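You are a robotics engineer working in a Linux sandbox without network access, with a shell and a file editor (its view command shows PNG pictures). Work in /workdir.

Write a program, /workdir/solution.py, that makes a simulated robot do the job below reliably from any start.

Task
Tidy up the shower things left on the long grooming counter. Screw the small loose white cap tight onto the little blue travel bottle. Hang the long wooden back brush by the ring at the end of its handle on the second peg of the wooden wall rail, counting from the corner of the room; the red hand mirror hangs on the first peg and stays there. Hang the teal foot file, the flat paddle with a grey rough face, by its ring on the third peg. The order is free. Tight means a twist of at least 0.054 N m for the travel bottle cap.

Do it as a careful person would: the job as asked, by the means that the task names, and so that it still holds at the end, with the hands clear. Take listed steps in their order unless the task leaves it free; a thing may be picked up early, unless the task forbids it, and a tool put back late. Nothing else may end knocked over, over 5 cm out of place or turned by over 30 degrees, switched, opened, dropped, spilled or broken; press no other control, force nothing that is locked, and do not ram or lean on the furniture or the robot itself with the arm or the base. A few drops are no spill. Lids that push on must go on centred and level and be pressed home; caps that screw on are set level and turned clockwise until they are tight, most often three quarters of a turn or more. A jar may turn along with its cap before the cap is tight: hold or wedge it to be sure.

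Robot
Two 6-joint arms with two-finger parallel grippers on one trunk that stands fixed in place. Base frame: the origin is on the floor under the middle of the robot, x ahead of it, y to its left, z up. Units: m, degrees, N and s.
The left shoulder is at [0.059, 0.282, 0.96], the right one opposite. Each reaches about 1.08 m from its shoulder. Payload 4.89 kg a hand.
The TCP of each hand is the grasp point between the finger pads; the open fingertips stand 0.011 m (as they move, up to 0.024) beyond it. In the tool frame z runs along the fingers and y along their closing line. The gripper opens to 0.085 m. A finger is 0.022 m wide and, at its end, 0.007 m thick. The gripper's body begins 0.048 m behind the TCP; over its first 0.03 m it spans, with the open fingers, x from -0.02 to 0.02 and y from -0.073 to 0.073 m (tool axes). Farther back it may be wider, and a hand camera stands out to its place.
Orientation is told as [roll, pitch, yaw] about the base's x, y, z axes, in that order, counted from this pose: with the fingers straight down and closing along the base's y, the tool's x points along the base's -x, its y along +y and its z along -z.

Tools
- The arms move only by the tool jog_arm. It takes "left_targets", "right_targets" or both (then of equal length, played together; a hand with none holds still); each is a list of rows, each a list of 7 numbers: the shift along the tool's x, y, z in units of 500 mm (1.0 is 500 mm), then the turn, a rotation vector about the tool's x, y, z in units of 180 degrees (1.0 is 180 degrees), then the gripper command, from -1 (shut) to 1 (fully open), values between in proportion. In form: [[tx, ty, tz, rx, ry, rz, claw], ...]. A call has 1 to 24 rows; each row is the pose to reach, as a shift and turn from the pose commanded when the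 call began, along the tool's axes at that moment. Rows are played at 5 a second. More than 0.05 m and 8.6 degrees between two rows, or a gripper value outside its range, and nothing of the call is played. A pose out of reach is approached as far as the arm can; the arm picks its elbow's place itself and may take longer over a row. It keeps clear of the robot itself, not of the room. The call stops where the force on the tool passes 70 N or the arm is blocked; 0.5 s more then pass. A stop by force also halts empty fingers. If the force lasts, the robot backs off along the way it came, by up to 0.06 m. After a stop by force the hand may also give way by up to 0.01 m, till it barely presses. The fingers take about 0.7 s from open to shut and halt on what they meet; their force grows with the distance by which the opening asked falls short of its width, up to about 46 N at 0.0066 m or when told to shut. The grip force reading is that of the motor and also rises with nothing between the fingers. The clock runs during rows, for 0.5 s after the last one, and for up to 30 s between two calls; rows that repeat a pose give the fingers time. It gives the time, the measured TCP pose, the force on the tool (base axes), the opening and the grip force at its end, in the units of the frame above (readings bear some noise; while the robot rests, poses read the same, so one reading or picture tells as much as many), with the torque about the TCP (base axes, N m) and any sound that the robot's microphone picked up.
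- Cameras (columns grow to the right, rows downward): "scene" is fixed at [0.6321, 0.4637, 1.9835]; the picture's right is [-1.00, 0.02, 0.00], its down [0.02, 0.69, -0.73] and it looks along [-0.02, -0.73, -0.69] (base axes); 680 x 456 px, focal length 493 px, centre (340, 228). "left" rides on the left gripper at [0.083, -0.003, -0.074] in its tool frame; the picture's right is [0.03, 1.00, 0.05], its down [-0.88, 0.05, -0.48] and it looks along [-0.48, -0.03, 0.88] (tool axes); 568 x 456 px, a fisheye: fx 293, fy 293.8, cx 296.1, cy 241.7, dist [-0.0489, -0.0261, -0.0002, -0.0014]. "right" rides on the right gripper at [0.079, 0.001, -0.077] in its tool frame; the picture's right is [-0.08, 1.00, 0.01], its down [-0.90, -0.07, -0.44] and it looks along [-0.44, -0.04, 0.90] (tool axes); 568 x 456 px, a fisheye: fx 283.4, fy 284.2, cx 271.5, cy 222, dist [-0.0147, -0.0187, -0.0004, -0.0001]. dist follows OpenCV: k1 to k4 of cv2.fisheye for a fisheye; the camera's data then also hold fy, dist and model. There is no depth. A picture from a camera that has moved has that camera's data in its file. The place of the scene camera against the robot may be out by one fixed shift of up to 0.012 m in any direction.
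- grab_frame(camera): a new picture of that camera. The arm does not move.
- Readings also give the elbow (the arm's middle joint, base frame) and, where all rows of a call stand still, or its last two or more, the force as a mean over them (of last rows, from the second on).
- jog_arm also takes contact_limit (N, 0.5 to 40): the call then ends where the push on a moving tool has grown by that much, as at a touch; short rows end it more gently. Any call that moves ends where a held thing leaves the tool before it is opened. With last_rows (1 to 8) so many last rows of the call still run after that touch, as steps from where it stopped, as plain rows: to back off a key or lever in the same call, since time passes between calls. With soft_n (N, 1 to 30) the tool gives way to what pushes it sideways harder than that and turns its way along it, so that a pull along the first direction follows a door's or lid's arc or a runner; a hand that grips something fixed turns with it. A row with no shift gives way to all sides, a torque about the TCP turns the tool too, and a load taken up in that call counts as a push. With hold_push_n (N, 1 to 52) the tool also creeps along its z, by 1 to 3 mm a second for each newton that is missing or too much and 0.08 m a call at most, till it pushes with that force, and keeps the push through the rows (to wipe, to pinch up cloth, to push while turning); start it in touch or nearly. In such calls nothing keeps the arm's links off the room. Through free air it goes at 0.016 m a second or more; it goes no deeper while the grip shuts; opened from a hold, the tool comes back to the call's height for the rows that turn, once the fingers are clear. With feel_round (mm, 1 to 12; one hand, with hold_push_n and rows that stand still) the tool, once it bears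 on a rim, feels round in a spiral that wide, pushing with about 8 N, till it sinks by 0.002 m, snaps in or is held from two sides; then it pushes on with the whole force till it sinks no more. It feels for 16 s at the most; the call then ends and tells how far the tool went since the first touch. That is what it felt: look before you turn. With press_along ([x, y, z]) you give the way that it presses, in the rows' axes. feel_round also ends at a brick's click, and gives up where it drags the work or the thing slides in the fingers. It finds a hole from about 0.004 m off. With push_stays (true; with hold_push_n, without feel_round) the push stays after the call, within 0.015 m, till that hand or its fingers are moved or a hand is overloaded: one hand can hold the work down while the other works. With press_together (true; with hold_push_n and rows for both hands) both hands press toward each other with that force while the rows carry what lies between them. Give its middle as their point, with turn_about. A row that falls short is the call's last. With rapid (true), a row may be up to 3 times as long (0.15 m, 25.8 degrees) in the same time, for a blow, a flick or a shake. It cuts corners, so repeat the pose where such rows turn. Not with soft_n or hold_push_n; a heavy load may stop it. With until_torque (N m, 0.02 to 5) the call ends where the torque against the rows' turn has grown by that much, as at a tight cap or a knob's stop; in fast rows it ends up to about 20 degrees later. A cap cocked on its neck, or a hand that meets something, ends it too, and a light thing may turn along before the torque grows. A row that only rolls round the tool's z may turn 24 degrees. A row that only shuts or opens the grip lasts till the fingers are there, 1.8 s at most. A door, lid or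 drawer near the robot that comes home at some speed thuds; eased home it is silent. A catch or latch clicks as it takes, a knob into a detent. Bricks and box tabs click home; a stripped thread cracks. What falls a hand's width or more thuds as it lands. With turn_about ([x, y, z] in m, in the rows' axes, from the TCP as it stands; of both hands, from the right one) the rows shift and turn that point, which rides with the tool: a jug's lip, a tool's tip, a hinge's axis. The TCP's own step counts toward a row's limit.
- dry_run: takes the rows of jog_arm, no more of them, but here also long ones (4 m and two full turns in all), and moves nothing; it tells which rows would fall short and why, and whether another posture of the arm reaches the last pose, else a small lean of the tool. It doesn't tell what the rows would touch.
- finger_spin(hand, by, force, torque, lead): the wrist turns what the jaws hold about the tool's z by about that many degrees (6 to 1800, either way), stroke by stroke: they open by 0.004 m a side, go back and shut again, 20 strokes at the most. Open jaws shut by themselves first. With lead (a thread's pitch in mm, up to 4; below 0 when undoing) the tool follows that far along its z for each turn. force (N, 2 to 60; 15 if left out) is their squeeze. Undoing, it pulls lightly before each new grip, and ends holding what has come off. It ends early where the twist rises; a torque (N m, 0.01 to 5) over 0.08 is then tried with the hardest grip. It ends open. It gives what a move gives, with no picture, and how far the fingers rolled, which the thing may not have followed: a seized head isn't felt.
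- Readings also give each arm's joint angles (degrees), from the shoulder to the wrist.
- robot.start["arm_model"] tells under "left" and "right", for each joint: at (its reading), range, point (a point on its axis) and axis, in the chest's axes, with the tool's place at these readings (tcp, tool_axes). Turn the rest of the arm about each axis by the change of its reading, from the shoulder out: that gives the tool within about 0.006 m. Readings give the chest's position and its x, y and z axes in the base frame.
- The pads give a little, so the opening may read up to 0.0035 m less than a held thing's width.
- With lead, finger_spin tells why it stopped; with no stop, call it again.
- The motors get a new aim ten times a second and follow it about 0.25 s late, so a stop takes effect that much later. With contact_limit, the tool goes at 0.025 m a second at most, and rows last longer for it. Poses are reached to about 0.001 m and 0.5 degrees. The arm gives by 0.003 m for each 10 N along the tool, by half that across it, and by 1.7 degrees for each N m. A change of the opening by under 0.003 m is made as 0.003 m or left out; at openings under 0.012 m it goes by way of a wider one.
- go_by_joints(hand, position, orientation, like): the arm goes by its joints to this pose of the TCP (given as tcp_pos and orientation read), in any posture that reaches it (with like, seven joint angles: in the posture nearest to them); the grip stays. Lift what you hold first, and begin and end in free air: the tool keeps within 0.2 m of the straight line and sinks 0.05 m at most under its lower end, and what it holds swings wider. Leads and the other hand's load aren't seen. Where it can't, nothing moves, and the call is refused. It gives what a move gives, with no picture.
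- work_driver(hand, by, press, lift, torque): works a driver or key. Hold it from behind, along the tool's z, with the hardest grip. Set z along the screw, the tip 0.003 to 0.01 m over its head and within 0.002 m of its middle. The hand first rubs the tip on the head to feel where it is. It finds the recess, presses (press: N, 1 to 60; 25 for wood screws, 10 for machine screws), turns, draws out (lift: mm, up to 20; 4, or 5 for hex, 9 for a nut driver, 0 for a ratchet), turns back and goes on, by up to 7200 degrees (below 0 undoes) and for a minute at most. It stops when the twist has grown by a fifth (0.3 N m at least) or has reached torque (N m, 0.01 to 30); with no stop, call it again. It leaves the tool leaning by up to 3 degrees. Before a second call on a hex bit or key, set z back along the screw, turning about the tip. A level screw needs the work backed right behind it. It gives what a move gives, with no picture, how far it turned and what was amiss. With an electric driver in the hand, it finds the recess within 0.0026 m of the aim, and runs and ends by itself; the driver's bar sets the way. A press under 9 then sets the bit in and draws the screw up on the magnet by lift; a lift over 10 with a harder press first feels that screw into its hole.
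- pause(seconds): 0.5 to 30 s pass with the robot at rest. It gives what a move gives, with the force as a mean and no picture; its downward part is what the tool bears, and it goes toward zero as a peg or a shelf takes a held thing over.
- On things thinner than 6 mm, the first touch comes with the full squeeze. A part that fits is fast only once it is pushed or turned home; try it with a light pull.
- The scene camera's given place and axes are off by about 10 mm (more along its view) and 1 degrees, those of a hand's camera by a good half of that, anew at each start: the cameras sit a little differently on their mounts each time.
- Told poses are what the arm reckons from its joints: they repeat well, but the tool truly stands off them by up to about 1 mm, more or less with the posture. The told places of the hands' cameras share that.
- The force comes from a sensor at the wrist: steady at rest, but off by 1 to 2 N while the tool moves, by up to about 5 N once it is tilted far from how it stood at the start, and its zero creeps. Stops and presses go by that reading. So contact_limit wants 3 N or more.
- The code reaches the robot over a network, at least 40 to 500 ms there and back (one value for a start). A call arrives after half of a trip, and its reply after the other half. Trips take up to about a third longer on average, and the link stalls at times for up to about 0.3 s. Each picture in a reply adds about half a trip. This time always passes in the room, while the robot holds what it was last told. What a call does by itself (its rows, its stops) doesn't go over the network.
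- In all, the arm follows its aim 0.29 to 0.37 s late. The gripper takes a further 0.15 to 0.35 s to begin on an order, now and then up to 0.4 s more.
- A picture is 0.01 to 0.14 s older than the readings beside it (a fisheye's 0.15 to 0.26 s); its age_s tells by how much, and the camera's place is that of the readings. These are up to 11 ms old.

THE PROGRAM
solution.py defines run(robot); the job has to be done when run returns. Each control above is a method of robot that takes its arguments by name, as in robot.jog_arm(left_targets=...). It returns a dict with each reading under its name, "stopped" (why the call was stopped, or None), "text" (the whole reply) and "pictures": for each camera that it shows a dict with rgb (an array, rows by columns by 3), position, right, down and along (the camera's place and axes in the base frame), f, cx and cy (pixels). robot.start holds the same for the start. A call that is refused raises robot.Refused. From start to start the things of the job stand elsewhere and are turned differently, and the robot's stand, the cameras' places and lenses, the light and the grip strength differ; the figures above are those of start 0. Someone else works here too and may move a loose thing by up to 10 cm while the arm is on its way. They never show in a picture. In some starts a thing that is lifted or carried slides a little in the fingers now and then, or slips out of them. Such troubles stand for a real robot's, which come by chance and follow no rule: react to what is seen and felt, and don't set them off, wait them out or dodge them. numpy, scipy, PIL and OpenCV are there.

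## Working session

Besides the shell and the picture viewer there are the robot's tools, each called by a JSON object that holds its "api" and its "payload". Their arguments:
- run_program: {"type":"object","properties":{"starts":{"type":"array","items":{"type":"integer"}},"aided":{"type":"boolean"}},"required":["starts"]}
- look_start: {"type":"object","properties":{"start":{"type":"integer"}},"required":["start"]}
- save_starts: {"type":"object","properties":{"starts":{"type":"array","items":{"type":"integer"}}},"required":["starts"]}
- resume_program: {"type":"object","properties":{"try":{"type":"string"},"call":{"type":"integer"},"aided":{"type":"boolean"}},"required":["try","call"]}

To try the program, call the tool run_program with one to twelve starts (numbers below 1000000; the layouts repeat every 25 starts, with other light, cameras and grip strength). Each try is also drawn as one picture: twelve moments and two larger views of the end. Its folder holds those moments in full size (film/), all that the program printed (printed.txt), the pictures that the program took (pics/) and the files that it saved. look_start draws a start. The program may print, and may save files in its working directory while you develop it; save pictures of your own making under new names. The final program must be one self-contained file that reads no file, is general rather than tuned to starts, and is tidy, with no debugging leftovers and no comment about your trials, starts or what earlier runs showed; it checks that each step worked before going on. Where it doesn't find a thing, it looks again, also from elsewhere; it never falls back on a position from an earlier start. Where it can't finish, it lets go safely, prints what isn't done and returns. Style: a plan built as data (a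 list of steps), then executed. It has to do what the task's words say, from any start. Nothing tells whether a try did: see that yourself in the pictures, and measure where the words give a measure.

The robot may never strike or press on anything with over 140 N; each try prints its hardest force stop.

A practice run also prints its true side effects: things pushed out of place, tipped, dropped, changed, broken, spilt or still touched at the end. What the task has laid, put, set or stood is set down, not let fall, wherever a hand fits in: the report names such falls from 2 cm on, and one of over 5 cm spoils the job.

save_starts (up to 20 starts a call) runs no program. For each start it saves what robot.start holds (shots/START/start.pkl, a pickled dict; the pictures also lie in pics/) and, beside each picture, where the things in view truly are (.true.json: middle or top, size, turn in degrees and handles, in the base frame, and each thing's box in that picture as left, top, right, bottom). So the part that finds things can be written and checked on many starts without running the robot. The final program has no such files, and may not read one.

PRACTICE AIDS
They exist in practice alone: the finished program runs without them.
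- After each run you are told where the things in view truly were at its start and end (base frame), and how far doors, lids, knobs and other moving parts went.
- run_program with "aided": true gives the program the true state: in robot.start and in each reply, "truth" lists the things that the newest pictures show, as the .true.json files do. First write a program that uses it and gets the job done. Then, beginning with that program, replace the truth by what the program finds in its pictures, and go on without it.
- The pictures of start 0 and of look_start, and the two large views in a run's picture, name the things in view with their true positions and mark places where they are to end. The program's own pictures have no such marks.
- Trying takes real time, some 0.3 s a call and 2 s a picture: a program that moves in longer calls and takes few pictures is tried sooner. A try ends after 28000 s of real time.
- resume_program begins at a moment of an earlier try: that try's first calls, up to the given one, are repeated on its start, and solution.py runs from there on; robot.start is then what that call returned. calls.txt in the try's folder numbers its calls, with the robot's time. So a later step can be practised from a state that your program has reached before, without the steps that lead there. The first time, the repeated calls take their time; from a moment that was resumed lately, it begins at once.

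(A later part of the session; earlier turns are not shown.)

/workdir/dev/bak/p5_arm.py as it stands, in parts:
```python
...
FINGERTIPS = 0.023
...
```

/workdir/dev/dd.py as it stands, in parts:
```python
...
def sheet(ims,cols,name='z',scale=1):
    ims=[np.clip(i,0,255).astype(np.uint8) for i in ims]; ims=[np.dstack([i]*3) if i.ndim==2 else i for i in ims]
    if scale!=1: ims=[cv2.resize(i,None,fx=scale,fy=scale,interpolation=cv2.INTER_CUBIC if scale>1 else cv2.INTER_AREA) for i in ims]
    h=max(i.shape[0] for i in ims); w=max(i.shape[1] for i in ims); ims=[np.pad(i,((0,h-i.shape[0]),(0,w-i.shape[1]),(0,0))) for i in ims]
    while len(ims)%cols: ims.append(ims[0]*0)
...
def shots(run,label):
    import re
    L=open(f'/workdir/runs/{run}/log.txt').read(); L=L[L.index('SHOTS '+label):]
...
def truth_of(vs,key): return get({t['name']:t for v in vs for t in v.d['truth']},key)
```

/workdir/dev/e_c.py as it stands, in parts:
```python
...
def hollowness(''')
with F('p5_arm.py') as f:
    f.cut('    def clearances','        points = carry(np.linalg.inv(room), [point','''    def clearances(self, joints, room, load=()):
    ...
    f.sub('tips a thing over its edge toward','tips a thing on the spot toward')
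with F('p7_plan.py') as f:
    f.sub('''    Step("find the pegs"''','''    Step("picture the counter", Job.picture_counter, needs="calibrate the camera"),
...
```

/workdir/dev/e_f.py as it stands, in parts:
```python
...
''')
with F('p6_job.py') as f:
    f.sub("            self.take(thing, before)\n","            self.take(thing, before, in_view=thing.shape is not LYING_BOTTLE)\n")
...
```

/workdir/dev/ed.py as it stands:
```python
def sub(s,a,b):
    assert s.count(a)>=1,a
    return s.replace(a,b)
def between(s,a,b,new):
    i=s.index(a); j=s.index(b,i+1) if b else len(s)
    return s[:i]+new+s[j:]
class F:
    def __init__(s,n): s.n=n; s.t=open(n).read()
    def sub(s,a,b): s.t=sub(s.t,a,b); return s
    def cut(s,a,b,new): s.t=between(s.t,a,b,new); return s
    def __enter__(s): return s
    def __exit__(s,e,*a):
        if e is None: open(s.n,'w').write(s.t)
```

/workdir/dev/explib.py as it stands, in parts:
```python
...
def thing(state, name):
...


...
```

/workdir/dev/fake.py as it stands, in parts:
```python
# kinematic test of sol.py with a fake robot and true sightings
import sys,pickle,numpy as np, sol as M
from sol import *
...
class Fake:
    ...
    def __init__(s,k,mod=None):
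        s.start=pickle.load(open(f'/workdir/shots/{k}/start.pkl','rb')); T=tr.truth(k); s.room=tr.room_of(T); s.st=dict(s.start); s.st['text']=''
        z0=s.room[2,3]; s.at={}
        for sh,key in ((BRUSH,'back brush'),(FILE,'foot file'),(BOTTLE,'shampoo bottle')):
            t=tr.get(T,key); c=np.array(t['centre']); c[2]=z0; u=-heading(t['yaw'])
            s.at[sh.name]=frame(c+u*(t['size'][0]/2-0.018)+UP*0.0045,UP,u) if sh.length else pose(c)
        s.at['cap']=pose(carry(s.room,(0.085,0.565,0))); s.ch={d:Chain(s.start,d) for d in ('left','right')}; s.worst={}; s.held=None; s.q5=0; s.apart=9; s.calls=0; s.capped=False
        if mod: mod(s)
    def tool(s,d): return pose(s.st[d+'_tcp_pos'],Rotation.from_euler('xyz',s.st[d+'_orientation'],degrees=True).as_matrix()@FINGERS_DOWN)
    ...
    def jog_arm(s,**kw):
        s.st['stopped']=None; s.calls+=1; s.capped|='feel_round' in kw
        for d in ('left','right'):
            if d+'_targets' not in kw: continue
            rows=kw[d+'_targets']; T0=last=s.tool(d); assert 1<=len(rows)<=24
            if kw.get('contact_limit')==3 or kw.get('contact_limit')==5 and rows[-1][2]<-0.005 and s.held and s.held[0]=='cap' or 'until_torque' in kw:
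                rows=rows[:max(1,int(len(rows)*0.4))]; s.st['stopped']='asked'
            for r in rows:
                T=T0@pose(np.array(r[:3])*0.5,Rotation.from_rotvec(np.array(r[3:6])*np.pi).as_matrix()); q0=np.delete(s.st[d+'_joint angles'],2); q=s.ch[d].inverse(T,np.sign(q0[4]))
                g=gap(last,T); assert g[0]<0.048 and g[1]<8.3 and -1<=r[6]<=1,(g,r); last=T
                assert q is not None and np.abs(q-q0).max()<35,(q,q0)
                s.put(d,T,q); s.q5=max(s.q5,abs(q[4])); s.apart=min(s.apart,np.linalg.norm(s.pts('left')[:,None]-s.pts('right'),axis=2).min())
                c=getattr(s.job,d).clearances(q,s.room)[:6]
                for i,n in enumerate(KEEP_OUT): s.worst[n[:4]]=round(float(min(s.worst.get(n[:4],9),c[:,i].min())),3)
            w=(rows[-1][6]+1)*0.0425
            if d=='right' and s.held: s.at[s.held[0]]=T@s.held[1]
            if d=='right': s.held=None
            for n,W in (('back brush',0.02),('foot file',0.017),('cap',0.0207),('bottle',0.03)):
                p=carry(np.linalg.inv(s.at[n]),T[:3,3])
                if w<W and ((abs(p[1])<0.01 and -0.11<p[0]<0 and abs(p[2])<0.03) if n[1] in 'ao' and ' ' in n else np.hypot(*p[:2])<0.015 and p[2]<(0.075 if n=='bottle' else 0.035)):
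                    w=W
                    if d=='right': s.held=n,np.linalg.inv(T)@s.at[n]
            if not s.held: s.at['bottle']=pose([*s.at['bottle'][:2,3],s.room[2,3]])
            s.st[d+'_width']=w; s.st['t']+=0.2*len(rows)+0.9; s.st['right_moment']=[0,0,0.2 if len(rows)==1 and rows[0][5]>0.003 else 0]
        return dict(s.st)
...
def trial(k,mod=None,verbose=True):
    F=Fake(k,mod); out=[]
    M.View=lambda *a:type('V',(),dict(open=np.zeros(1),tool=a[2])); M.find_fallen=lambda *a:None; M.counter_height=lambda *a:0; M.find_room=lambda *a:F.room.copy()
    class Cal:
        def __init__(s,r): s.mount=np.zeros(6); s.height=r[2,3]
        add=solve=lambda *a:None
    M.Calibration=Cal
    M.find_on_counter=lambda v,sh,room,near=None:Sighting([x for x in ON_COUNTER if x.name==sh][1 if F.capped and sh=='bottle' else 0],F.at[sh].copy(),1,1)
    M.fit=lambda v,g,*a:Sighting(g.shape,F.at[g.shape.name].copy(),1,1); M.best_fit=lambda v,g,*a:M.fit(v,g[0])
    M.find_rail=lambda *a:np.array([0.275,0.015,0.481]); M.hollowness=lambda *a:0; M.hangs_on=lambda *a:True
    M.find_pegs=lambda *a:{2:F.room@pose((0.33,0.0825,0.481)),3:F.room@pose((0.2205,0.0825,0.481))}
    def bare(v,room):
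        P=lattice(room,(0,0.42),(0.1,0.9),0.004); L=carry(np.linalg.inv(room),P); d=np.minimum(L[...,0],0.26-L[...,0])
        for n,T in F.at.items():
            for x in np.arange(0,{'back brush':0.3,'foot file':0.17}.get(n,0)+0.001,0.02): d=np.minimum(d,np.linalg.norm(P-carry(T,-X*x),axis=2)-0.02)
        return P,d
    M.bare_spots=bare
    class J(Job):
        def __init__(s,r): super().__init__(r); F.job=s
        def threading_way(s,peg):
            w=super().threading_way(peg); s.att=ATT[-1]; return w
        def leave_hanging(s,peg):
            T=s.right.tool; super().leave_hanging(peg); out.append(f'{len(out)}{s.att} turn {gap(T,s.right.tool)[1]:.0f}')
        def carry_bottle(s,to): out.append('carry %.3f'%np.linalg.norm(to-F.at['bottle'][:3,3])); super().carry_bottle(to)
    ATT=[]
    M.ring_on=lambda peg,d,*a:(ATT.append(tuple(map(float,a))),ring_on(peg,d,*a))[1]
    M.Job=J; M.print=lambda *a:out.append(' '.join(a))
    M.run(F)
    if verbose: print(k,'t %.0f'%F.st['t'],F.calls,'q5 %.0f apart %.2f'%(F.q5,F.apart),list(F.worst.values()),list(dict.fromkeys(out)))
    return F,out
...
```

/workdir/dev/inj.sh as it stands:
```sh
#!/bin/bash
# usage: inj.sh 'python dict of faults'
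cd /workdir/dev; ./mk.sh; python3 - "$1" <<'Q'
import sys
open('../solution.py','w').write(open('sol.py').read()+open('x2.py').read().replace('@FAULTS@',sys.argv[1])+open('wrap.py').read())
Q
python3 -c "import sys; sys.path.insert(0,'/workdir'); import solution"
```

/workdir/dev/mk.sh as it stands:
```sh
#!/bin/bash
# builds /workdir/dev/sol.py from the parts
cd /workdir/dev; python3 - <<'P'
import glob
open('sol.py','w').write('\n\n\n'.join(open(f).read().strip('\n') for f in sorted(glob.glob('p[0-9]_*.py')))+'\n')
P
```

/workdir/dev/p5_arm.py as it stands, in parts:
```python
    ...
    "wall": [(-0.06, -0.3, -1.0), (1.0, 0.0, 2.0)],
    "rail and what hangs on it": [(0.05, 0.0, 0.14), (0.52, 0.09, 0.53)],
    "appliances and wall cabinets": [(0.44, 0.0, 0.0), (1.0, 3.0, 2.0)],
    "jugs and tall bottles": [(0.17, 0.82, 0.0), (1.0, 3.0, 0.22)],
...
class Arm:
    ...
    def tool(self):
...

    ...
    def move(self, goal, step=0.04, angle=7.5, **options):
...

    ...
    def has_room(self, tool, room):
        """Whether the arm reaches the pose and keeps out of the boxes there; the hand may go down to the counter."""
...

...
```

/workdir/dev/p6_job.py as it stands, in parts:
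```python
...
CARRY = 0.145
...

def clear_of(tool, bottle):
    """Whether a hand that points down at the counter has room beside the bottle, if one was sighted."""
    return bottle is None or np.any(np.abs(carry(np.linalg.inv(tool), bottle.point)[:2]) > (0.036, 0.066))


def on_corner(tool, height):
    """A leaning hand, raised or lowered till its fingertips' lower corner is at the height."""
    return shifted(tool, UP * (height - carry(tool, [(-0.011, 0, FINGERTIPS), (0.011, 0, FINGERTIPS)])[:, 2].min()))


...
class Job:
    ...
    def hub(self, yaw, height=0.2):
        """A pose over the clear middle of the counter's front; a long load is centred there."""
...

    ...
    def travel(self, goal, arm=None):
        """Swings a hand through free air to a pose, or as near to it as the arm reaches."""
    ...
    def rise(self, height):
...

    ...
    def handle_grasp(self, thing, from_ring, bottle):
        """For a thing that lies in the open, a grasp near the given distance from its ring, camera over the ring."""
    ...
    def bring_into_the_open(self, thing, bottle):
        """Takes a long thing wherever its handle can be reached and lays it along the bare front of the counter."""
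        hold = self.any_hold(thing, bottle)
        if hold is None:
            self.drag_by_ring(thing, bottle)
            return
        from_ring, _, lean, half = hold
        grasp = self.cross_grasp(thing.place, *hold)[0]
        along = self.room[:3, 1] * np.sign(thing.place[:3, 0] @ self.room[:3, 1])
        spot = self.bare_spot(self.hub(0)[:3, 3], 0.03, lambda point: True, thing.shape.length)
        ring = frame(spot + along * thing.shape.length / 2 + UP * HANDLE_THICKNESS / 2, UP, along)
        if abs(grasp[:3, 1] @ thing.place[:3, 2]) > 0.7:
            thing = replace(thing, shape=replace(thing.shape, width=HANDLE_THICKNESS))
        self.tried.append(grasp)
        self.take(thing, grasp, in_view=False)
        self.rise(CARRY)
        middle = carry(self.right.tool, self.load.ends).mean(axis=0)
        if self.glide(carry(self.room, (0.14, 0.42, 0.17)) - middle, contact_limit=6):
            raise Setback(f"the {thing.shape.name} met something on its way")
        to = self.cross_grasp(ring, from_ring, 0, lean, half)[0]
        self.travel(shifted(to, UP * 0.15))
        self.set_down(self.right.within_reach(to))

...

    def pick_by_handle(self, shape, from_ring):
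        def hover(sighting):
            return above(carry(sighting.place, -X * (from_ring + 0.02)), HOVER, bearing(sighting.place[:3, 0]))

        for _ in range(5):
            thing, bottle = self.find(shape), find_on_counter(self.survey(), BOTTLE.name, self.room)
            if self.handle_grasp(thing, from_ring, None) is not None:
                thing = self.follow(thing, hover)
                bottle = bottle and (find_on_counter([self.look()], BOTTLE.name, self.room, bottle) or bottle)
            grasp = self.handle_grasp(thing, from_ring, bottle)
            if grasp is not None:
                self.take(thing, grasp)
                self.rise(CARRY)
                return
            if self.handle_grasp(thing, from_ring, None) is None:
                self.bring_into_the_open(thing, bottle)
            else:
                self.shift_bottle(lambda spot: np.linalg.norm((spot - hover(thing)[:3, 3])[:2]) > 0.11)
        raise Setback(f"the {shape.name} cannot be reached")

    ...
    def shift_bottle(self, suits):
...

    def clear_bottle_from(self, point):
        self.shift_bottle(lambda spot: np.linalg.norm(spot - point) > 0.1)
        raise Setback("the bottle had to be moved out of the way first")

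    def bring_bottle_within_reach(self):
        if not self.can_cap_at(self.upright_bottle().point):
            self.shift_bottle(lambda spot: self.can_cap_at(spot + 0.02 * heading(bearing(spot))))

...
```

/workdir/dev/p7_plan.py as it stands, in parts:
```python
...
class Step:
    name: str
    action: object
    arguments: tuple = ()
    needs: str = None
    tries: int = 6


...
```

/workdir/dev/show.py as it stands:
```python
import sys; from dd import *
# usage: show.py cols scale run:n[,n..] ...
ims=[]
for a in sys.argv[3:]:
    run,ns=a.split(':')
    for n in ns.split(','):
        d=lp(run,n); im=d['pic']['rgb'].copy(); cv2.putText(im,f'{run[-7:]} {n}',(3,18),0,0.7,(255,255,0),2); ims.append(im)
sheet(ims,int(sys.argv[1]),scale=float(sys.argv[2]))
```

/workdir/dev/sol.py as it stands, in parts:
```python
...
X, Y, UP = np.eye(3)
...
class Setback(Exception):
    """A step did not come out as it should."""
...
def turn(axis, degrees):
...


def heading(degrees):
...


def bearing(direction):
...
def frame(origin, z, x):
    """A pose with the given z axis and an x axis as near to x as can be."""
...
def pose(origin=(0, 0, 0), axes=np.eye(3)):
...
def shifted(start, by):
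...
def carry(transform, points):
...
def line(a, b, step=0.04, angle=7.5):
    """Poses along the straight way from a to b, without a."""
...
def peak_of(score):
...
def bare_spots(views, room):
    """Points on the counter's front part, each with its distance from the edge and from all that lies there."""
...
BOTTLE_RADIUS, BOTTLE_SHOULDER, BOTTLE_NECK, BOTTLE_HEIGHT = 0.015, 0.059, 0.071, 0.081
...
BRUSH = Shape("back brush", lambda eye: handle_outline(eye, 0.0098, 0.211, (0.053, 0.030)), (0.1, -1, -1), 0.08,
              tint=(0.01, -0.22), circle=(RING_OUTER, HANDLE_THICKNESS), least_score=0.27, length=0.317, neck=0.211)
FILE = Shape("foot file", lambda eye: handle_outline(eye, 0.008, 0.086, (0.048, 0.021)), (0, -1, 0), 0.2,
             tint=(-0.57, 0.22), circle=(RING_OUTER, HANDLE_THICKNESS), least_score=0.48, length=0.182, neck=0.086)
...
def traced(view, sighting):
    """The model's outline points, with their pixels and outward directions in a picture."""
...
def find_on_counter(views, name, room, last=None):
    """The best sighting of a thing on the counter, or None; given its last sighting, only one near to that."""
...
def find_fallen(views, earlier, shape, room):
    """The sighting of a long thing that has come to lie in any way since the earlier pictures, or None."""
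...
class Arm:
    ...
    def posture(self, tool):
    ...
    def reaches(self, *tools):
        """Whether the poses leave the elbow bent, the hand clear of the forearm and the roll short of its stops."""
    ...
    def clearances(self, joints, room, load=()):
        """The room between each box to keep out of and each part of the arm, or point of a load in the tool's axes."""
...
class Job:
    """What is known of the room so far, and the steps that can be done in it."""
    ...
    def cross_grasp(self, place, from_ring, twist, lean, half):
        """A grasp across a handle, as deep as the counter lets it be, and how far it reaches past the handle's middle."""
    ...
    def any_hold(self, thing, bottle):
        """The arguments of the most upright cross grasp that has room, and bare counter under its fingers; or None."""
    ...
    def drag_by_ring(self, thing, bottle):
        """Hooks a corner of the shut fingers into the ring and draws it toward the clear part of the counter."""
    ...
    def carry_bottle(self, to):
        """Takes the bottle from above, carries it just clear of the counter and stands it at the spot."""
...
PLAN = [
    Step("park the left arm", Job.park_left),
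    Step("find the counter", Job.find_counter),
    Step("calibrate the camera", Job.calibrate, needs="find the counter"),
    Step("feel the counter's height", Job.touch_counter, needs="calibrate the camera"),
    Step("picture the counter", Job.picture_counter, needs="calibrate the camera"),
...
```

```bash
cd /workdir/dev && time python3 fake.py | cut -c1-220; cat > t33.py <<'E'
# find_fallen + recovery kinematics on the 023 data
from dd import *; import sol; from sol import *; import time,sys,pickle,os
from multiprocessing import Pool
def job(a):
    s,label,shape,key=J[a]; r=f'023_start{s}'; A=shots(r,'before'); B=shots(r,label); room=B[0].d['room']; t=truth_of(B,key); t0=time.time()
    f=find_fallen(B,A,shape,room); v=B[7]; im=v.rgb.copy()
    if f is None: return f'{s} {label} None',im[:330],None
    e=carry(np.linalg.inv(f.place),t['centre'])+X*(t['size'][0]/2-0.018)
    for q in traced(v,f)[1]: cv2.circle(im,tuple(int(round(x)) for x in q),1,(255,0,0),-1)
    L=carry(np.linalg.inv(room)@f.place,[(0,0,0),(-shape.length,0,0)])*100
    b=find_on_counter(B[:4],'bottle',room)
    return f'{s} {label} sup {f.support:.2f} err {e*1000} tilt {np.degrees(np.arccos(f.place[2,2])):.0f}/{t["tilt"]} ring {L[0]} end {L[1]} {time.time()-t0:.0f}s',im[:330],(s,label,f.place,room,bare_spots(B,room),b and b.place)
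J=[(s,*x) for s in (26,27,28,29,31,32,33,34,35,38) for x in (('brush',BRUSH,'back brush'),('file',FILE,'foot file')) if (s,x[0]) not in ((26,'brush'),(27,'file'),(38,'file'))]
R=Pool(2).map(job,range(len(J)))
for r in R: print(r[0])
sheet([r[1] for r in R],4,scale=0.65); pickle.dump([r[2] for r in R if r[2]],open('fallen.pkl','wb'))
E
python3 t33.py
```

```text
0 t 356 97 q5 150 apart 0.18 [-0.024, 0.055, -0.005, 0.108, 0.067] ['0(27.0, 8.0, 0.0) turn 5', '1(27.0, 8.0, 0.0) turn 5', 'All done.']
1 t 360 100 q5 151 apart 0.18 [0.049, 0.083, -0.007, 0.09, 0.213] ['0(33.0, 8.0, 0.0) turn 5', '1(33.0, 8.0, 0.0) turn 5', 'All done.']
2 t 360 96 q5 151 apart 0.18 [0.076, 0.118, 0.038, 0.09, 0.213] ['0(18.0, 8.0, 0.0) turn 4', '1(15.0, 8.0, 0.0) turn 6', 'All done.']
3 t 461 129 q5 150 apart 0.18 [-0.024, 0.078, -0.003, 0.119, 0.078] ['0(31.5, 8.0, 0.0) turn 5', '1(31.5, 8.0, 0.0) turn 5', 'carry 0.066', 'All done.']
4 t 464 131 q5 150 apart 0.18 [-0.024, 0.06, -0.005, 0.09, 0.109] ['0(30.0, 8.0, 0.0) turn 5', '1(30.0, 8.0, 0.0) turn 5', 'carry 0.060', 'All done.']
5 t 365 101 q5 150 apart 0.18 [0.059, 0.071, -0.019, 0.152, 0.207] ['0(34.5, 8.0, 8.0) turn 13', '1(30.0, 8.0, 0.0) turn 5', 'All done.']
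6 t 359 99 q5 150 apart 0.18 [0.026, 0.074, -0.003, 0.09, 0.211] ['0(31.5, 8.0, 0.0) turn 5', '1(31.5, 8.0, 0.0) turn 5', 'All done.']
7 t 348 94 q5 151 apart 0.18 [-0.024, 0.056, -0.005, 0.09, 0.049] ['0(28.5, 8.0, 0.0) turn 5', '1(27.0, 8.0, 0.0) turn 5', 'All done.']
8 t 354 98 q5 151 apart 0.18 [0.073, 0.081, -0.009, 0.152, 0.148] ['0(34.5, 8.0, 0.0) turn 5', '1(33.0, 8.0, 0.0) turn 5', 'All done.']
9 t 360 100 q5 150 apart 0.18 [0.02, 0.075, -0.003, 0.09, 0.191] ['0(31.5, 8.0, 0.0) turn 5', '1(31.5, 8.0, 0.0) turn 5', 'All done.']
10 t 355 97 q5 151 apart 0.18 [-0.022, 0.057, -0.004, 0.09, 0.087] ['0(28.5, 8.0, 0.0) turn 5', '1(27.0, 8.0, 0.0) turn 5', 'All done.']
11 t 370 107 q5 151 apart 0.18 [-0.024, 0.074, -0.012, 0.087, 0.049] ['0(34.5, 8.0, 0.0) turn 5', '1(34.5, 8.0, 0.0) turn 5', 'All done.']
12 t 361 101 q5 150 apart 0.18 [0.05, 0.066, -0.018, 0.162, 0.174] ['0(39.0, 12.0, 0.0) turn 8', '1(28.5, 8.0, 0.0) turn 5', 'All done.']
13 t 354 96 q5 151 apart 0.18 [-0.024, 0.067, 0.002, 0.124, 0.031] ['0(30.0, 12.0, 0.0) turn 7', '1(21.0, 8.0, 0.0) turn 4', 'All done.']
26 file sup 0.85 err [ 1.1  0.3 -1.3] tilt 17/17 ring [27.8  8.   1.2] end [26.4 26.1  1. ] 7s
27 brush sup 0.81 err [0.6 0.7 7.9] tilt 1/0 ring [19.1 19.4  0.5] end [18.3 51.1  0.2] 8s
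28 brush sup 0.85 err [-0.2  0.2  7.2] tilt 1/0 ring [48.9  8.3  3.9] end [24.7 28.8  3.8] 8s
28 file sup 0.89 err [ 1.5  0.3 -0.7] tilt 1/0 ring [26.4  4.1  0.5] end [23.3 22.1  0.4] 8s
29 brush sup 0.84 err [ 1.5  0.5 -6.7] tilt 8/173 ring [40.9 11.6  5.9] end [19.5 34.6  1.8] 8s
29 file sup 0.87 err [1.9 0.6 0.9] tilt 3/180 ring [27.6  3.2  0.4] end [17.6 18.4  0.4] 7s
31 brush sup 0.83 err [ 0.4 -0.9  7. ] tilt 12/12 ring [44.   7.6  7.1] end [13.1 10.   0.5] 8s
31 file sup 0.96 err [ 0.6 -0.8 -1.5] tilt 8/171 ring [28.7  3.6  3.2] end [10.8  1.6  0.6] 8s
32 brush sup 0.84 err [1.6 0.2 8.7] tilt 1/0 ring [26.2 18.3  0.3] end [17.5 48.8  0.2] 8s
32 file sup 0.94 err [ 2.1  0.1 -0.2] tilt 2/0 ring [8.4 1.5 0.4] end [15.8 18.1  0.3] 7s
33 brush sup 0.89 err [ 0.6 -0.7  5.1] tilt 2/0 ring [51.8  7.9  3.7] end [20.7 13.8  3.7] 8s
33 file sup 0.94 err [ 1.1 -0.5 -1.2] tilt 1/0 ring [29.5 37.4  0.5] end [25.2 19.7  0.5] 8s
34 brush sup 0.85 err [ 1.6  0.2 -8.3] tilt 10/172 ring [48.3  8.4  6.2] end [17.2  3.9  1.6] 8s
34 file sup 0.91 err [ 1.9  0.2 -2. ] tilt 2/180 ring [24.4  8.4  0.6] end [24.8 26.6  0.4] 8s
35 brush sup 0.83 err [ 1.6  1.3 -8.7] tilt 11/172 ring [45.7 16.2  6.3] end [14.9 21.9  1.5] 7s
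35 file sup 0.93 err [ 1.1  0.3 -0.5] tilt 1/180 ring [26.2 23.7  0.5] end [19.2 40.5  0.3] 7s
38 brush sup 0.86 err [ 1.6 -0.6  6.8] tilt 1/0 ring [16.  23.9  0.5] end [18.8 55.4  0.4] 8s
real	0m40.508s
user	0m40.636s
sys	0m0.064s
```

View /workdir/pics/z.png

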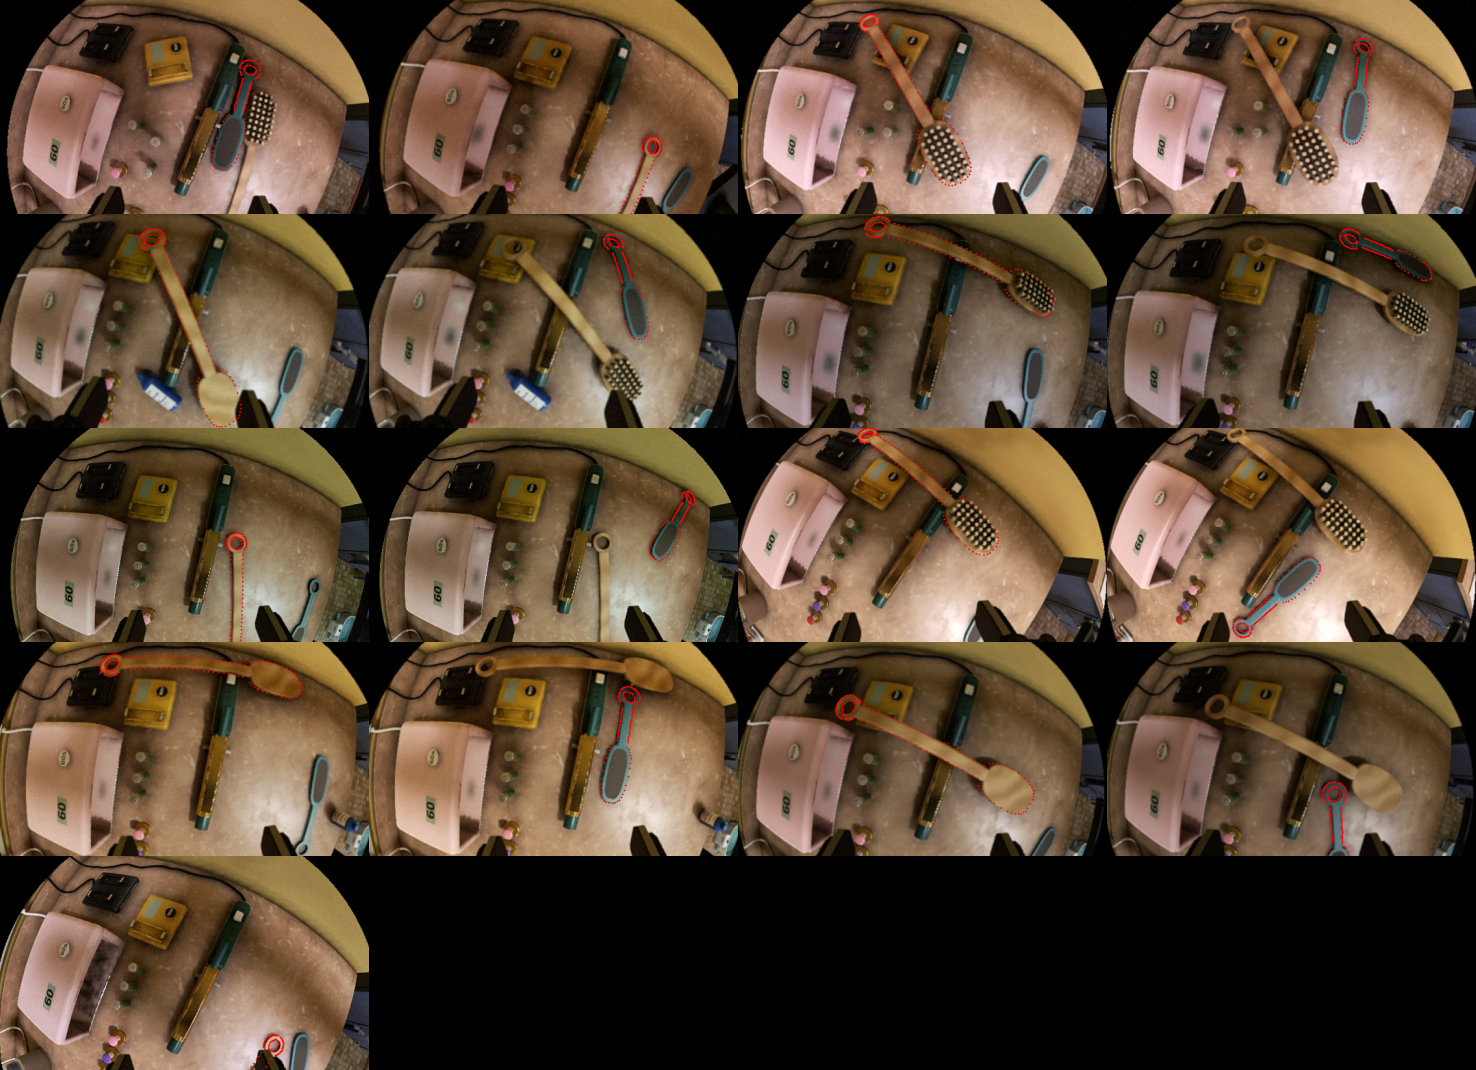

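```bash
cd /workdir/dev && python3 - <<'E'
from ed import F
with F('fake.py') as f:
    f.sub("p=carry(np.linalg.inv(s.at[n]),T[:3,3])\n","p=carry(np.linalg.inv(s.at[n]),carry(T,UP*0.017*(' ' in n)))\n")
    f.sub("-0.11<p[0]<0","-0.21<p[0]<0")
    f.sub("M.bare_spots=bare\n","M.bare_spots=getattr(F,'bare',bare)\n")
    f.sub("        def carry_bottle(s,to):","        def any_hold(s,*a):\n            t=time.process_time(); h=super().any_hold(*a); out.append(f'hold {h and np.round(h,3).tolist()} {time.process_time()-t:.0f}s'); return h\n        def drag_by_ring(s,t,b):\n            super().drag_by_ring(t,b); out.append('dragged'); F.at[t.shape.name]=F.home[t.shape.name]\n        def carry_bottle(s,to):")
    f.sub("        if mod: mod(s)","        s.home=dict(s.at)\n        if mod: mod(s)")
    f.sub("import sys,pickle","import time,sys,pickle")
E
cat > t34.py <<'E'
import fake,pickle,sol,sys
from sol import *
from multiprocessing import Pool
D=pickle.load(open('fallen.pkl','rb'))
def one(i):
    s,label,place,room,bare,bottle=D[i]
    def mod(F):
        F.room=room; F.at[{'brush':'back brush','file':'foot file'}[label]]=place; F.bare=lambda *a:bare
        for n in F.home: F.home[n][2,3]=room[2,3]+0.0045*(' ' in n)
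    plan=list(sol.PLAN); sol.PLAN[:]=[p for p in plan[:6]]+[plan[6 if label=='brush' else 7]]
    F,out=fake.trial(s-25,mod,False); sol.PLAN[:]=plan
    return f'{s} {label} q5 {F.q5:.0f} {list(F.worst.values())} {list(dict.fromkeys(out))}'
for r in Pool(2).imap(one,range(len(D))): print(r[:260])
E
time python3 t34.py
```

```text
26 file q5 151 [0.075, 0.082, -0.008, 0.064, 0.192] ['hold [0.07, -15.0, -36.0, 180.0] 0s', '1(33.0, 8.0, 0.0) turn 5', 'All done.']
27 brush q5 150 [0.116, 0.113, 0.034, 0.09, 0.221] ['0(19.5, 8.0, 0.0) turn 4', 'All done.']
28 brush q5 150 [0.053, 0.082, -0.005, 0.108, 0.127] ['hold [0.183, 0.0, -36.0, 180.0] 0s', 'hold [0.195, 0.0, 0.0, 0.0] 0s', '2(33.0, 8.0, 0.0) turn 5', 'All done.']
28 file q5 151 [0.024, 0.082, -0.007, 0.108, 0.121] ['hold [0.058, 0.0, 48.0, 0.0] 0s', '1(33.0, 8.0, 0.0) turn 5', 'All done.']
29 brush q5 150 [0.108, 0.083, -0.005, 0.09, 0.139] ['hold [0.195, 0.0, -12.0, 180.0] 0s', 'hold [0.195, 0.0, 0.0, 0.0] 0s', '2(33.0, 8.0, 0.0) turn 5', 'All done.']
29 file q5 146 [0.12, 0.065, 0.006, 0.07, 0.21] ['hold None 0s', 'hang the foot file: the foot file cannot be reached', 'Not done: hang the foot file']
31 brush q5 146 [0.12, 0.066, 0.006, 0.07, 0.21] ['hold None 1s', 'hang the back brush: the back brush cannot be reached', 'Not done: hang the back brush']
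31 file q5 146 [0.12, 0.066, 0.006, 0.07, 0.21] ['hold None 0s', 'hang the foot file: the foot file cannot be reached', 'hold None 1s', 'Not done: hang the foot file']
32 brush q5 151 [0.117, 0.053, 0.004, 0.09, 0.102] ['hold [0.159, 0.0, 0.0, 0.0] 0s', '1(28.5, 8.0, 0.0) turn 5', 'All done.']
32 file q5 142 [0.117, 0.053, 0.003, 0.07, 0.21] ['hold None 0s', 'hang the foot file: the foot file cannot be reached', 'Not done: hang the foot file']
33 brush q5 144 [0.022, 0.091, 0.007, 0.125, 0.128] ['hold [0.195, -45.0, -24.0, 180.0] 1s', 'hold [0.195, 25.0, 0.0, 0.0] 0s', 'hold [0.183, 5.0, 0.0, 0.0] 0s', 'hold [0.159, 0.0, 0.0, 0.0] 0s', 'hold [0.135, 0.0, 0.0, 0.0] 0s', 'hang the back brush: the back
33 file q5 151 [0.106, 0.078, -0.012, 0.128, 0.229] ['hold [0.034, -5.0, -12.0, 180.0] 0s', '1(34.5, 8.0, 0.0) turn 5', 'All done.']
34 brush q5 145 [0.12, 0.069, 0.004, 0.07, 0.21] ['hold None 1s', 'hang the back brush: the back brush cannot be reached', 'Not done: hang the back brush']
34 file q5 150 [0.076, 0.075, -0.003, 0.09, 0.221] ['hold [0.058, 0.0, -36.0, 180.0] 0s', '1(31.5, 8.0, 0.0) turn 5', 'All done.']
35 brush q5 151 [-0.002, 0.055, -0.0, 0.09, 0.115] ['hold [0.195, -10.0, -36.0, 180.0] 0s', 'hold [0.195, 0.0, 0.0, 0.0] 0s', '2(28.5, 8.0, 0.0) turn 5', 'All done.']
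35 file q5 150 [0.118, 0.055, 0.006, 0.09, 0.222] ['0(28.5, 8.0, 0.0) turn 5', 'All done.']
38 brush q5 151 [0.109, 0.063, 0.008, 0.113, 0.222] ['0(25.5, 8.0, 8.0) turn 12', 'All done.']
real	0m34.810s
user	1m8.201s
sys	0m0.131s
```

```bash
cd /workdir/dev && cat > t35.py <<'E'
import fake,pickle,sol,sys,collections
from sol import *
np.set_printoptions(precision=3,suppress=True,linewidth=200)
D=pickle.load(open('fallen.pkl','rb'))
for s,label,place,room,bare,bottle in D:
    if (s,label) not in ((29,'file'),(31,'brush'),(31,'file'),(32,'file'),(34,'brush'),(33,'brush')): continue
    F=fake.Fake(s-25); j=Job(F); j.room=room; sh=BRUSH if label=='brush' else FILE
    print(s,label,'shoulder',carry(np.linalg.inv(room),j.right.shoulder), 'ring',carry(np.linalg.inv(room),place[:3,3]))
    why=collections.Counter()
    for hold in itertools.product([sh.neck-0.016],range(-45,46,5),range(-36,49,12),(0,180)):
        g,d=j.cross_grasp(place,*hold); q=j.right.posture(g)
        if q is None: w='ik'
        elif not j.right.reaches(g): w='q3' if q[2]<14 else 'q5' if abs(q[4])>151 else 'q6'
        else:
            c=j.right.clearances(q,room); c[6:,0]=1; c[:6,0]+=0.025
            w='ok' if c.min()>0.005 else str([int(x) for x in peak_of(-c)])
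        why[w+('' if d>0.0005 else '/shallow')]+=1
    print('   ',dict(why))
E
python3 t35.py
```

```text
29 file shoulder [-0.489  0.16   0.103] ring [0.276 0.032 0.004]
    {'ik/shallow': 38, 'ok/shallow': 16, '[3, 2]/shallow': 71, 'q5/shallow': 1, '[2, 2]/shallow': 2, 'q3/shallow': 4, '[3, 1]/shallow': 91, 'ik': 1, '[3, 1]': 10, '[3, 2]': 7, '[7, 2]/shallow': 15, '[6, 2]/shallow': 3, '[5, 1]/shallow': 23, 'q6/shallow': 3, '[5, 2]/shallow': 12, '[4, 0]/shallow': 5, '[4, 1]/shallow': 2}
31 brush shoulder [-0.473  0.167  0.108] ring [0.44  0.076 0.071]
    {'[3, 2]': 76, '[3, 0]': 14, 'ik': 30, '[4, 0]': 10, 'q6': 14, 'q3': 5, '[3, 1]': 115, '[6, 2]': 4, '[2, 2]': 2, '[5, 2]': 17, '[5, 1]': 17}
31 file shoulder [-0.473  0.167  0.108] ring [0.287 0.036 0.032]
    {'[3, 2]': 45, '[4, 0]': 7, 'ik': 12, '[3, 0]': 2, 'q6': 4, '[6, 2]': 7, '[3, 1]': 117, '[7, 2]': 8, '[5, 2]': 20, '[2, 2]': 2, '[5, 1]': 77, 'q3': 3}
32 file shoulder [-0.486  0.211  0.106] ring [0.084 0.015 0.004]
    {'[5, 1]/shallow': 61, '[3, 2]/shallow': 57, '[3, 1]/shallow': 46, '[4, 1]/shallow': 2, '[5, 2]/shallow': 22, '[6, 2]/shallow': 38, '[7, 2]/shallow': 17, '[5, 1]': 5, '[3, 2]': 4, '[5, 2]': 4, '[6, 2]': 1, '[7, 2]': 2, 'ok/shallow': 27, '[7, 1]/shallow': 11, '[6, 1]/shallow': 6, 'q5/shallow': 1}
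33 brush shoulder [-0.602  0.129  0.098] ring [0.518 0.079 0.037]
    {'ik': 213, '[3, 0]': 5, 'ok': 1, 'q6': 11, '[3, 2]': 31, 'q3': 3, '[3, 1]': 40}
34 brush shoulder [-0.481  0.18   0.097] ring [0.483 0.084 0.062]
    {'[3, 2]': 71, '[3, 0]': 4, 'ik': 54, 'q6': 6, '[4, 0]': 3, '[3, 1]': 124, '[2, 2]': 2, 'q3': 4, '[5, 2]': 7, '[5, 1]': 29}
```

```bash
cd /workdir/dev && grep -n "PIC" ../runs/020_start0/log.txt | tail -3 2>/dev/null; ls ../runs | grep 020; python3 - <<'E'
import glob
print(glob.glob('/workdir/runs/020_start*/*.png')[:5])
E
```

```text
020_start10
020_start11
020_start13
020_start25
020_start3
020_start30
020_start37
020_start4
020_start6
020_start7
020_start8
020_start9
['/workdir/runs/020_start9/film.png', '/workdir/runs/020_start11/film.png', '/workdir/runs/020_start37/film.png', '/workdir/runs/020_start10/film.png', '/workdir/runs/020_start4/film.png']grep: ../runs/020_start0/log.txt: No such file or directory
```

```bash
cd /workdir/dev && grep "PIC" ../runs/020_start9/log.txt | grep -E "rail|pegs"; n=$(grep "PIC" ../runs/020_start9/log.txt | tail -1 | cut -d' ' -f1); m=$(grep "PIC" ../runs/020_start9/log.txt | grep pegs | head -1 | cut -d' ' -f1); python3 show.py 2 1 020_start9:$m,$n
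```

```text
30 PIC find_pegs
33 PIC find_pegs
36 PIC find_pegs
208 PIC hang>look_at_rail
211 PIC hang>look_at_rail
```

View /workdir/pics/z.png

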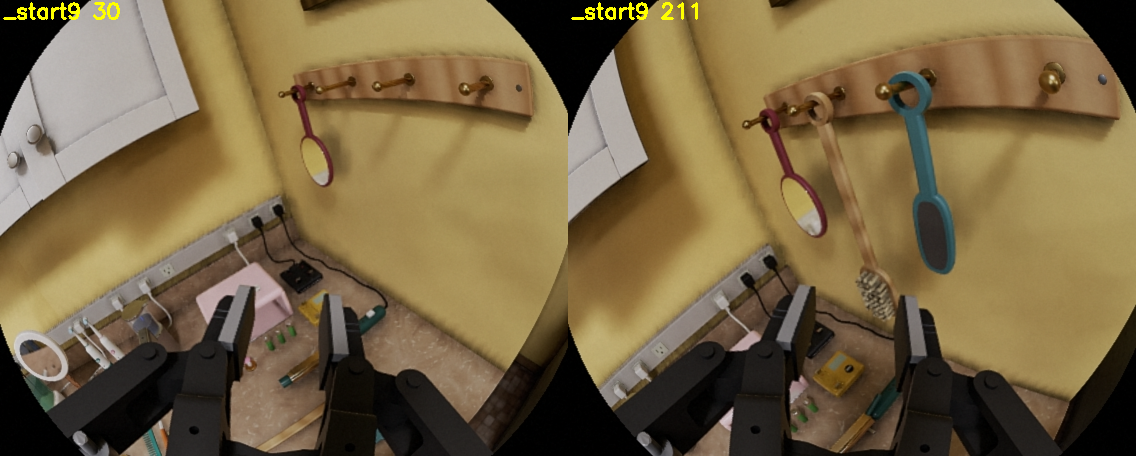

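```bash
cd /workdir/dev && cat > e_g.py <<'E'
from ed import F
with F('p5_arm.py') as f:
    f.sub('''    "rail and what hangs on it": [(0.05, 0.0, 0.14), (0.52, 0.09, 0.53)],
''','''    "rail": [(0.05, 0.0, 0.42), (0.52, 0.09, 0.53)],
    "foot file's place": [(0.18, 0.0, 0.27), (0.27, 0.07, 0.42)],
    "mirror and back brush's place": [(0.27, 0.0, 0.14), (0.52, 0.085, 0.42)],
''')
with F('p6_job.py') as f:
    f.cut('def clear_of(','def on_corner','''def clear_of(tool, bottle):
    """Whether a hand that is down at the counter has room beside the bottle, if one was sighted."""
    if bottle is None:
        return True
    x, y, z = carry(np.linalg.inv(tool), np.linspace(bottle.point, bottle.point + UP * BOTTLE_HEIGHT, 5)).T
    return np.all((np.abs(y) > 0.066) | np.where(z > -0.07, np.abs(x) > 0.036, np.abs(x - 0.022) > 0.095))


''')
    f.sub("self.drag_by_ring(thing, bottle)","self.drag_by_head(thing, bottle)")
    f.cut("    def drag_by_ring","    def pick_by_handle",'''    def drag_by_head(self, thing, bottle):
        """Presses the shut fingertips on a long thing's head and draws it toward the clear middle of the counter."""
        head = carry(thing.place, -X * (thing.shape.length - 0.04)) + UP * 0.012
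        toward = bearing(self.hub(0)[:3, 3] - head)
        pull = heading(toward) * 0.13
        for lean, aside in itertools.product(range(14, 55, 5), (0, 15, -15, 30, -30)):
            press = frame(head, turn(heading(toward + aside + 90), lean) @ -UP, UP) @ pose(-UP * FINGERTIPS)
            if all(self.right.has_room(shifted(press, by), self.room) for by in (UP * 0.05, -UP * 0.005, pull)):
                break
        else:
            raise Setback(f"the {thing.shape.name} cannot be reached")
        if not all(clear_of(tool, bottle) for tool in line(press, shifted(press, pull))):
            self.clear_bottle_from(head, 0.42)
        self.right.opening, self.overview = 0.0, {}
        self.travel(shifted(press, UP * 0.11 + pull / 2))
        self.right.move(shifted(press, UP * 0.04), 0.02)
        if not self.right.move(shifted(press, -UP * 0.01), 0.003, contact_limit=3):
            raise Setback(f"the {thing.shape.name} was not felt")
        down = -self.right.tool[2, :3]
        self.right.move(shifted(self.right.tool, pull), 0.006, hold_push_n=4, press_along=down.tolist())
        self.rise(CARRY)

''')
    f.cut("    def clear_bottle_from","    def bring_bottle_within_reach",'''    def clear_bottle_from(self, point, distance=0.11):
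        self.shift_bottle(lambda spot: np.linalg.norm((spot - point)[:2]) > distance)
        raise Setback("the bottle had to be moved out of the way first")

''')
    f.sub('''            if self.handle_grasp(thing, from_ring, None) is None:
                self.bring_into_the_open(thing, bottle)
            else:
                self.shift_bottle(lambda spot: np.linalg.norm((spot - hover(thing)[:3, 3])[:2]) > 0.11)
''','''            if self.handle_grasp(thing, from_ring, None) is not None:
                self.clear_bottle_from(hover(thing)[:3, 3])
            self.bring_into_the_open(thing, bottle)
''')
with F('p7_plan.py') as f:
    f.sub("tries: int = 6","tries: int = 8")
with F('fake.py') as f:
    f.sub("drag_by_ring","drag_by_head")
    f.sub("            s.st[d+'_width']=w;","            for n in ('back brush','foot file'):\n                if not s.held and s.at[n][2,3]<s.room[2,3]+0.06 and n in s.job.moved and s.was==n: a=s.at[n]; s.at[n]=frame([*a[:2,3],s.room[2,3]+0.0045],UP,a[:3,0])\n            s.was=s.held and s.held[0]\n            s.st[d+'_width']=w;")
E
python3 e_g.py && ./mk.sh && python3 t34.py
```

```text
26 file q5 151 [0.075, 0.082, 0.007, 0.046, 0.042, 0.064, 0.192] ['hold [0.07, -15.0, -36.0, 180.0] 0s', '1(33.0, 8.0, 0.0) turn 5', 'All done.']
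27 brush q5 150 [0.116, 0.113, 0.048, 0.054, 0.072, 0.09, 0.221] ['0(19.5, 8.0, 0.0) turn 4', 'All done.']
28 brush q5 150 [0.095, 0.077, 0.005, 0.008, 0.052, 0.108, 0.18] ['hold [0.183, 0.0, -24.0, 180.0] 0s', '1(33.0, 8.0, 0.0) turn 5', 'All done.']
28 file q5 151 [0.061, 0.066, 0.005, 0.021, 0.082, 0.108, 0.165] ['hold [0.058, 0.0, -36.0, 180.0] 0s', '1(33.0, 8.0, 0.0) turn 5', 'All done.']
29 brush q5 150 [0.12, 0.083, 0.007, 0.016, 0.06, 0.09, 0.193] ['hold [0.195, 0.0, 0.0, 0.0] 0s', '1(33.0, 8.0, 0.0) turn 5', 'All done.']
29 file q5 150 [0.035, 0.031, 0.007, 0.036, 0.093, 0.09, 0.199] ['hold [0.058, 0.0, -36.0, 180.0] 0s', '1(33.0, 8.0, 0.0) turn 5', 'All done.']
31 brush q5 151 [0.06, 0.009, 0.006, 0.019, 0.058, 0.09, 0.221] ['hold [0.195, -20.0, -12.0, 180.0] 0s', '1(31.5, 8.0, 0.0) turn 5', 'All done.']
31 file q5 149 [0.04, 0.016, 0.006, 0.062, 0.086, 0.09, 0.221] ['hold [0.07, -40.0, 0.0, 180.0] 0s', '1(33.0, 8.0, 0.0) turn 5', 'All done.']
32 brush q5 151 [0.117, 0.053, -0.001, 0.028, 0.06, 0.09, 0.222] ['0(28.5, 8.0, 0.0) turn 5', 'All done.']
32 file q5 150 [0.103, 0.016, -0.015, 0.042, 0.087, 0.09, 0.078] ['hold [0.07, 0.0, -24.0, 180.0] 0s', '1(28.5, 8.0, 0.0) turn 5', 'All done.']
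33 brush q5 150 [0.028, 0.025, 0.008, 0.009, 0.058, 0.142, 0.128] ['hold [0.195, -20.0, -36.0, 180.0] 0s', '1(34.5, 8.0, 0.0) turn 5', 'All done.']
33 file q5 151 [0.107, 0.065, 0.002, 0.006, 0.072, 0.136, 0.229] ['hold [0.07, -5.0, -12.0, 180.0] 0s', '1(34.5, 8.0, 0.0) turn 5', 'All done.']
34 brush q5 150 [0.105, 0.016, 0.005, 0.02, 0.06, 0.09, 0.221] ['hold None 1s', 'dragged', '2(31.5, 8.0, 0.0) turn 5', 'All done.']
34 file q5 150 [0.099, 0.068, 0.007, 0.013, 0.078, 0.09, 0.221] ['hold [0.058, 0.0, -24.0, 180.0] 0s', '1(31.5, 8.0, 0.0) turn 5', 'All done.']
35 brush q5 151 [0.093, 0.055, 0.002, 0.028, 0.061, 0.09, 0.222] ['hold [0.195, -5.0, -12.0, 180.0] 0s', '1(28.5, 8.0, 0.0) turn 5', 'All done.']
35 file q5 150 [0.118, 0.055, 0.012, 0.053, 0.107, 0.09, 0.222] ['0(28.5, 8.0, 0.0) turn 5', 'All done.']
38 brush q5 151 [0.109, 0.063, 0.02, 0.031, 0.073, 0.113, 0.222] ['0(25.5, 8.0, 8.0) turn 12', 'All done.']
```

```bash
cd /workdir/dev && python3 fake.py | cut -c1-200 | grep -vc "All done"; ./inj.sh '{0:[("back brush","n<0.25 and z>0.3")],1:[("back brush","n<0.14 and z>0.3")],2:[("foot file","n<0.25 and z>0.3")],5:[("topple",100)],6:[("back brush","n<0.2 and z>0.3"),("cap","held and z<0.125")],7:[("foot file","n<0.14 and z>0.3")],8:[("back brush","-120<yaw<0 and z>0.18"),("cap","z>0.1")],9:[("foot file","n<0.2 and z>0.3"),("topple",30)],10:[("back brush","n<0.3 and z>0.28")],11:[("foot file","n<0.3 and z>0.28")],12:[("back brush","n<0.16 and z>0.3")],13:[("foot file","n<0.16 and z>0.3"),("cap","held")]}'
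```

```text
0
```

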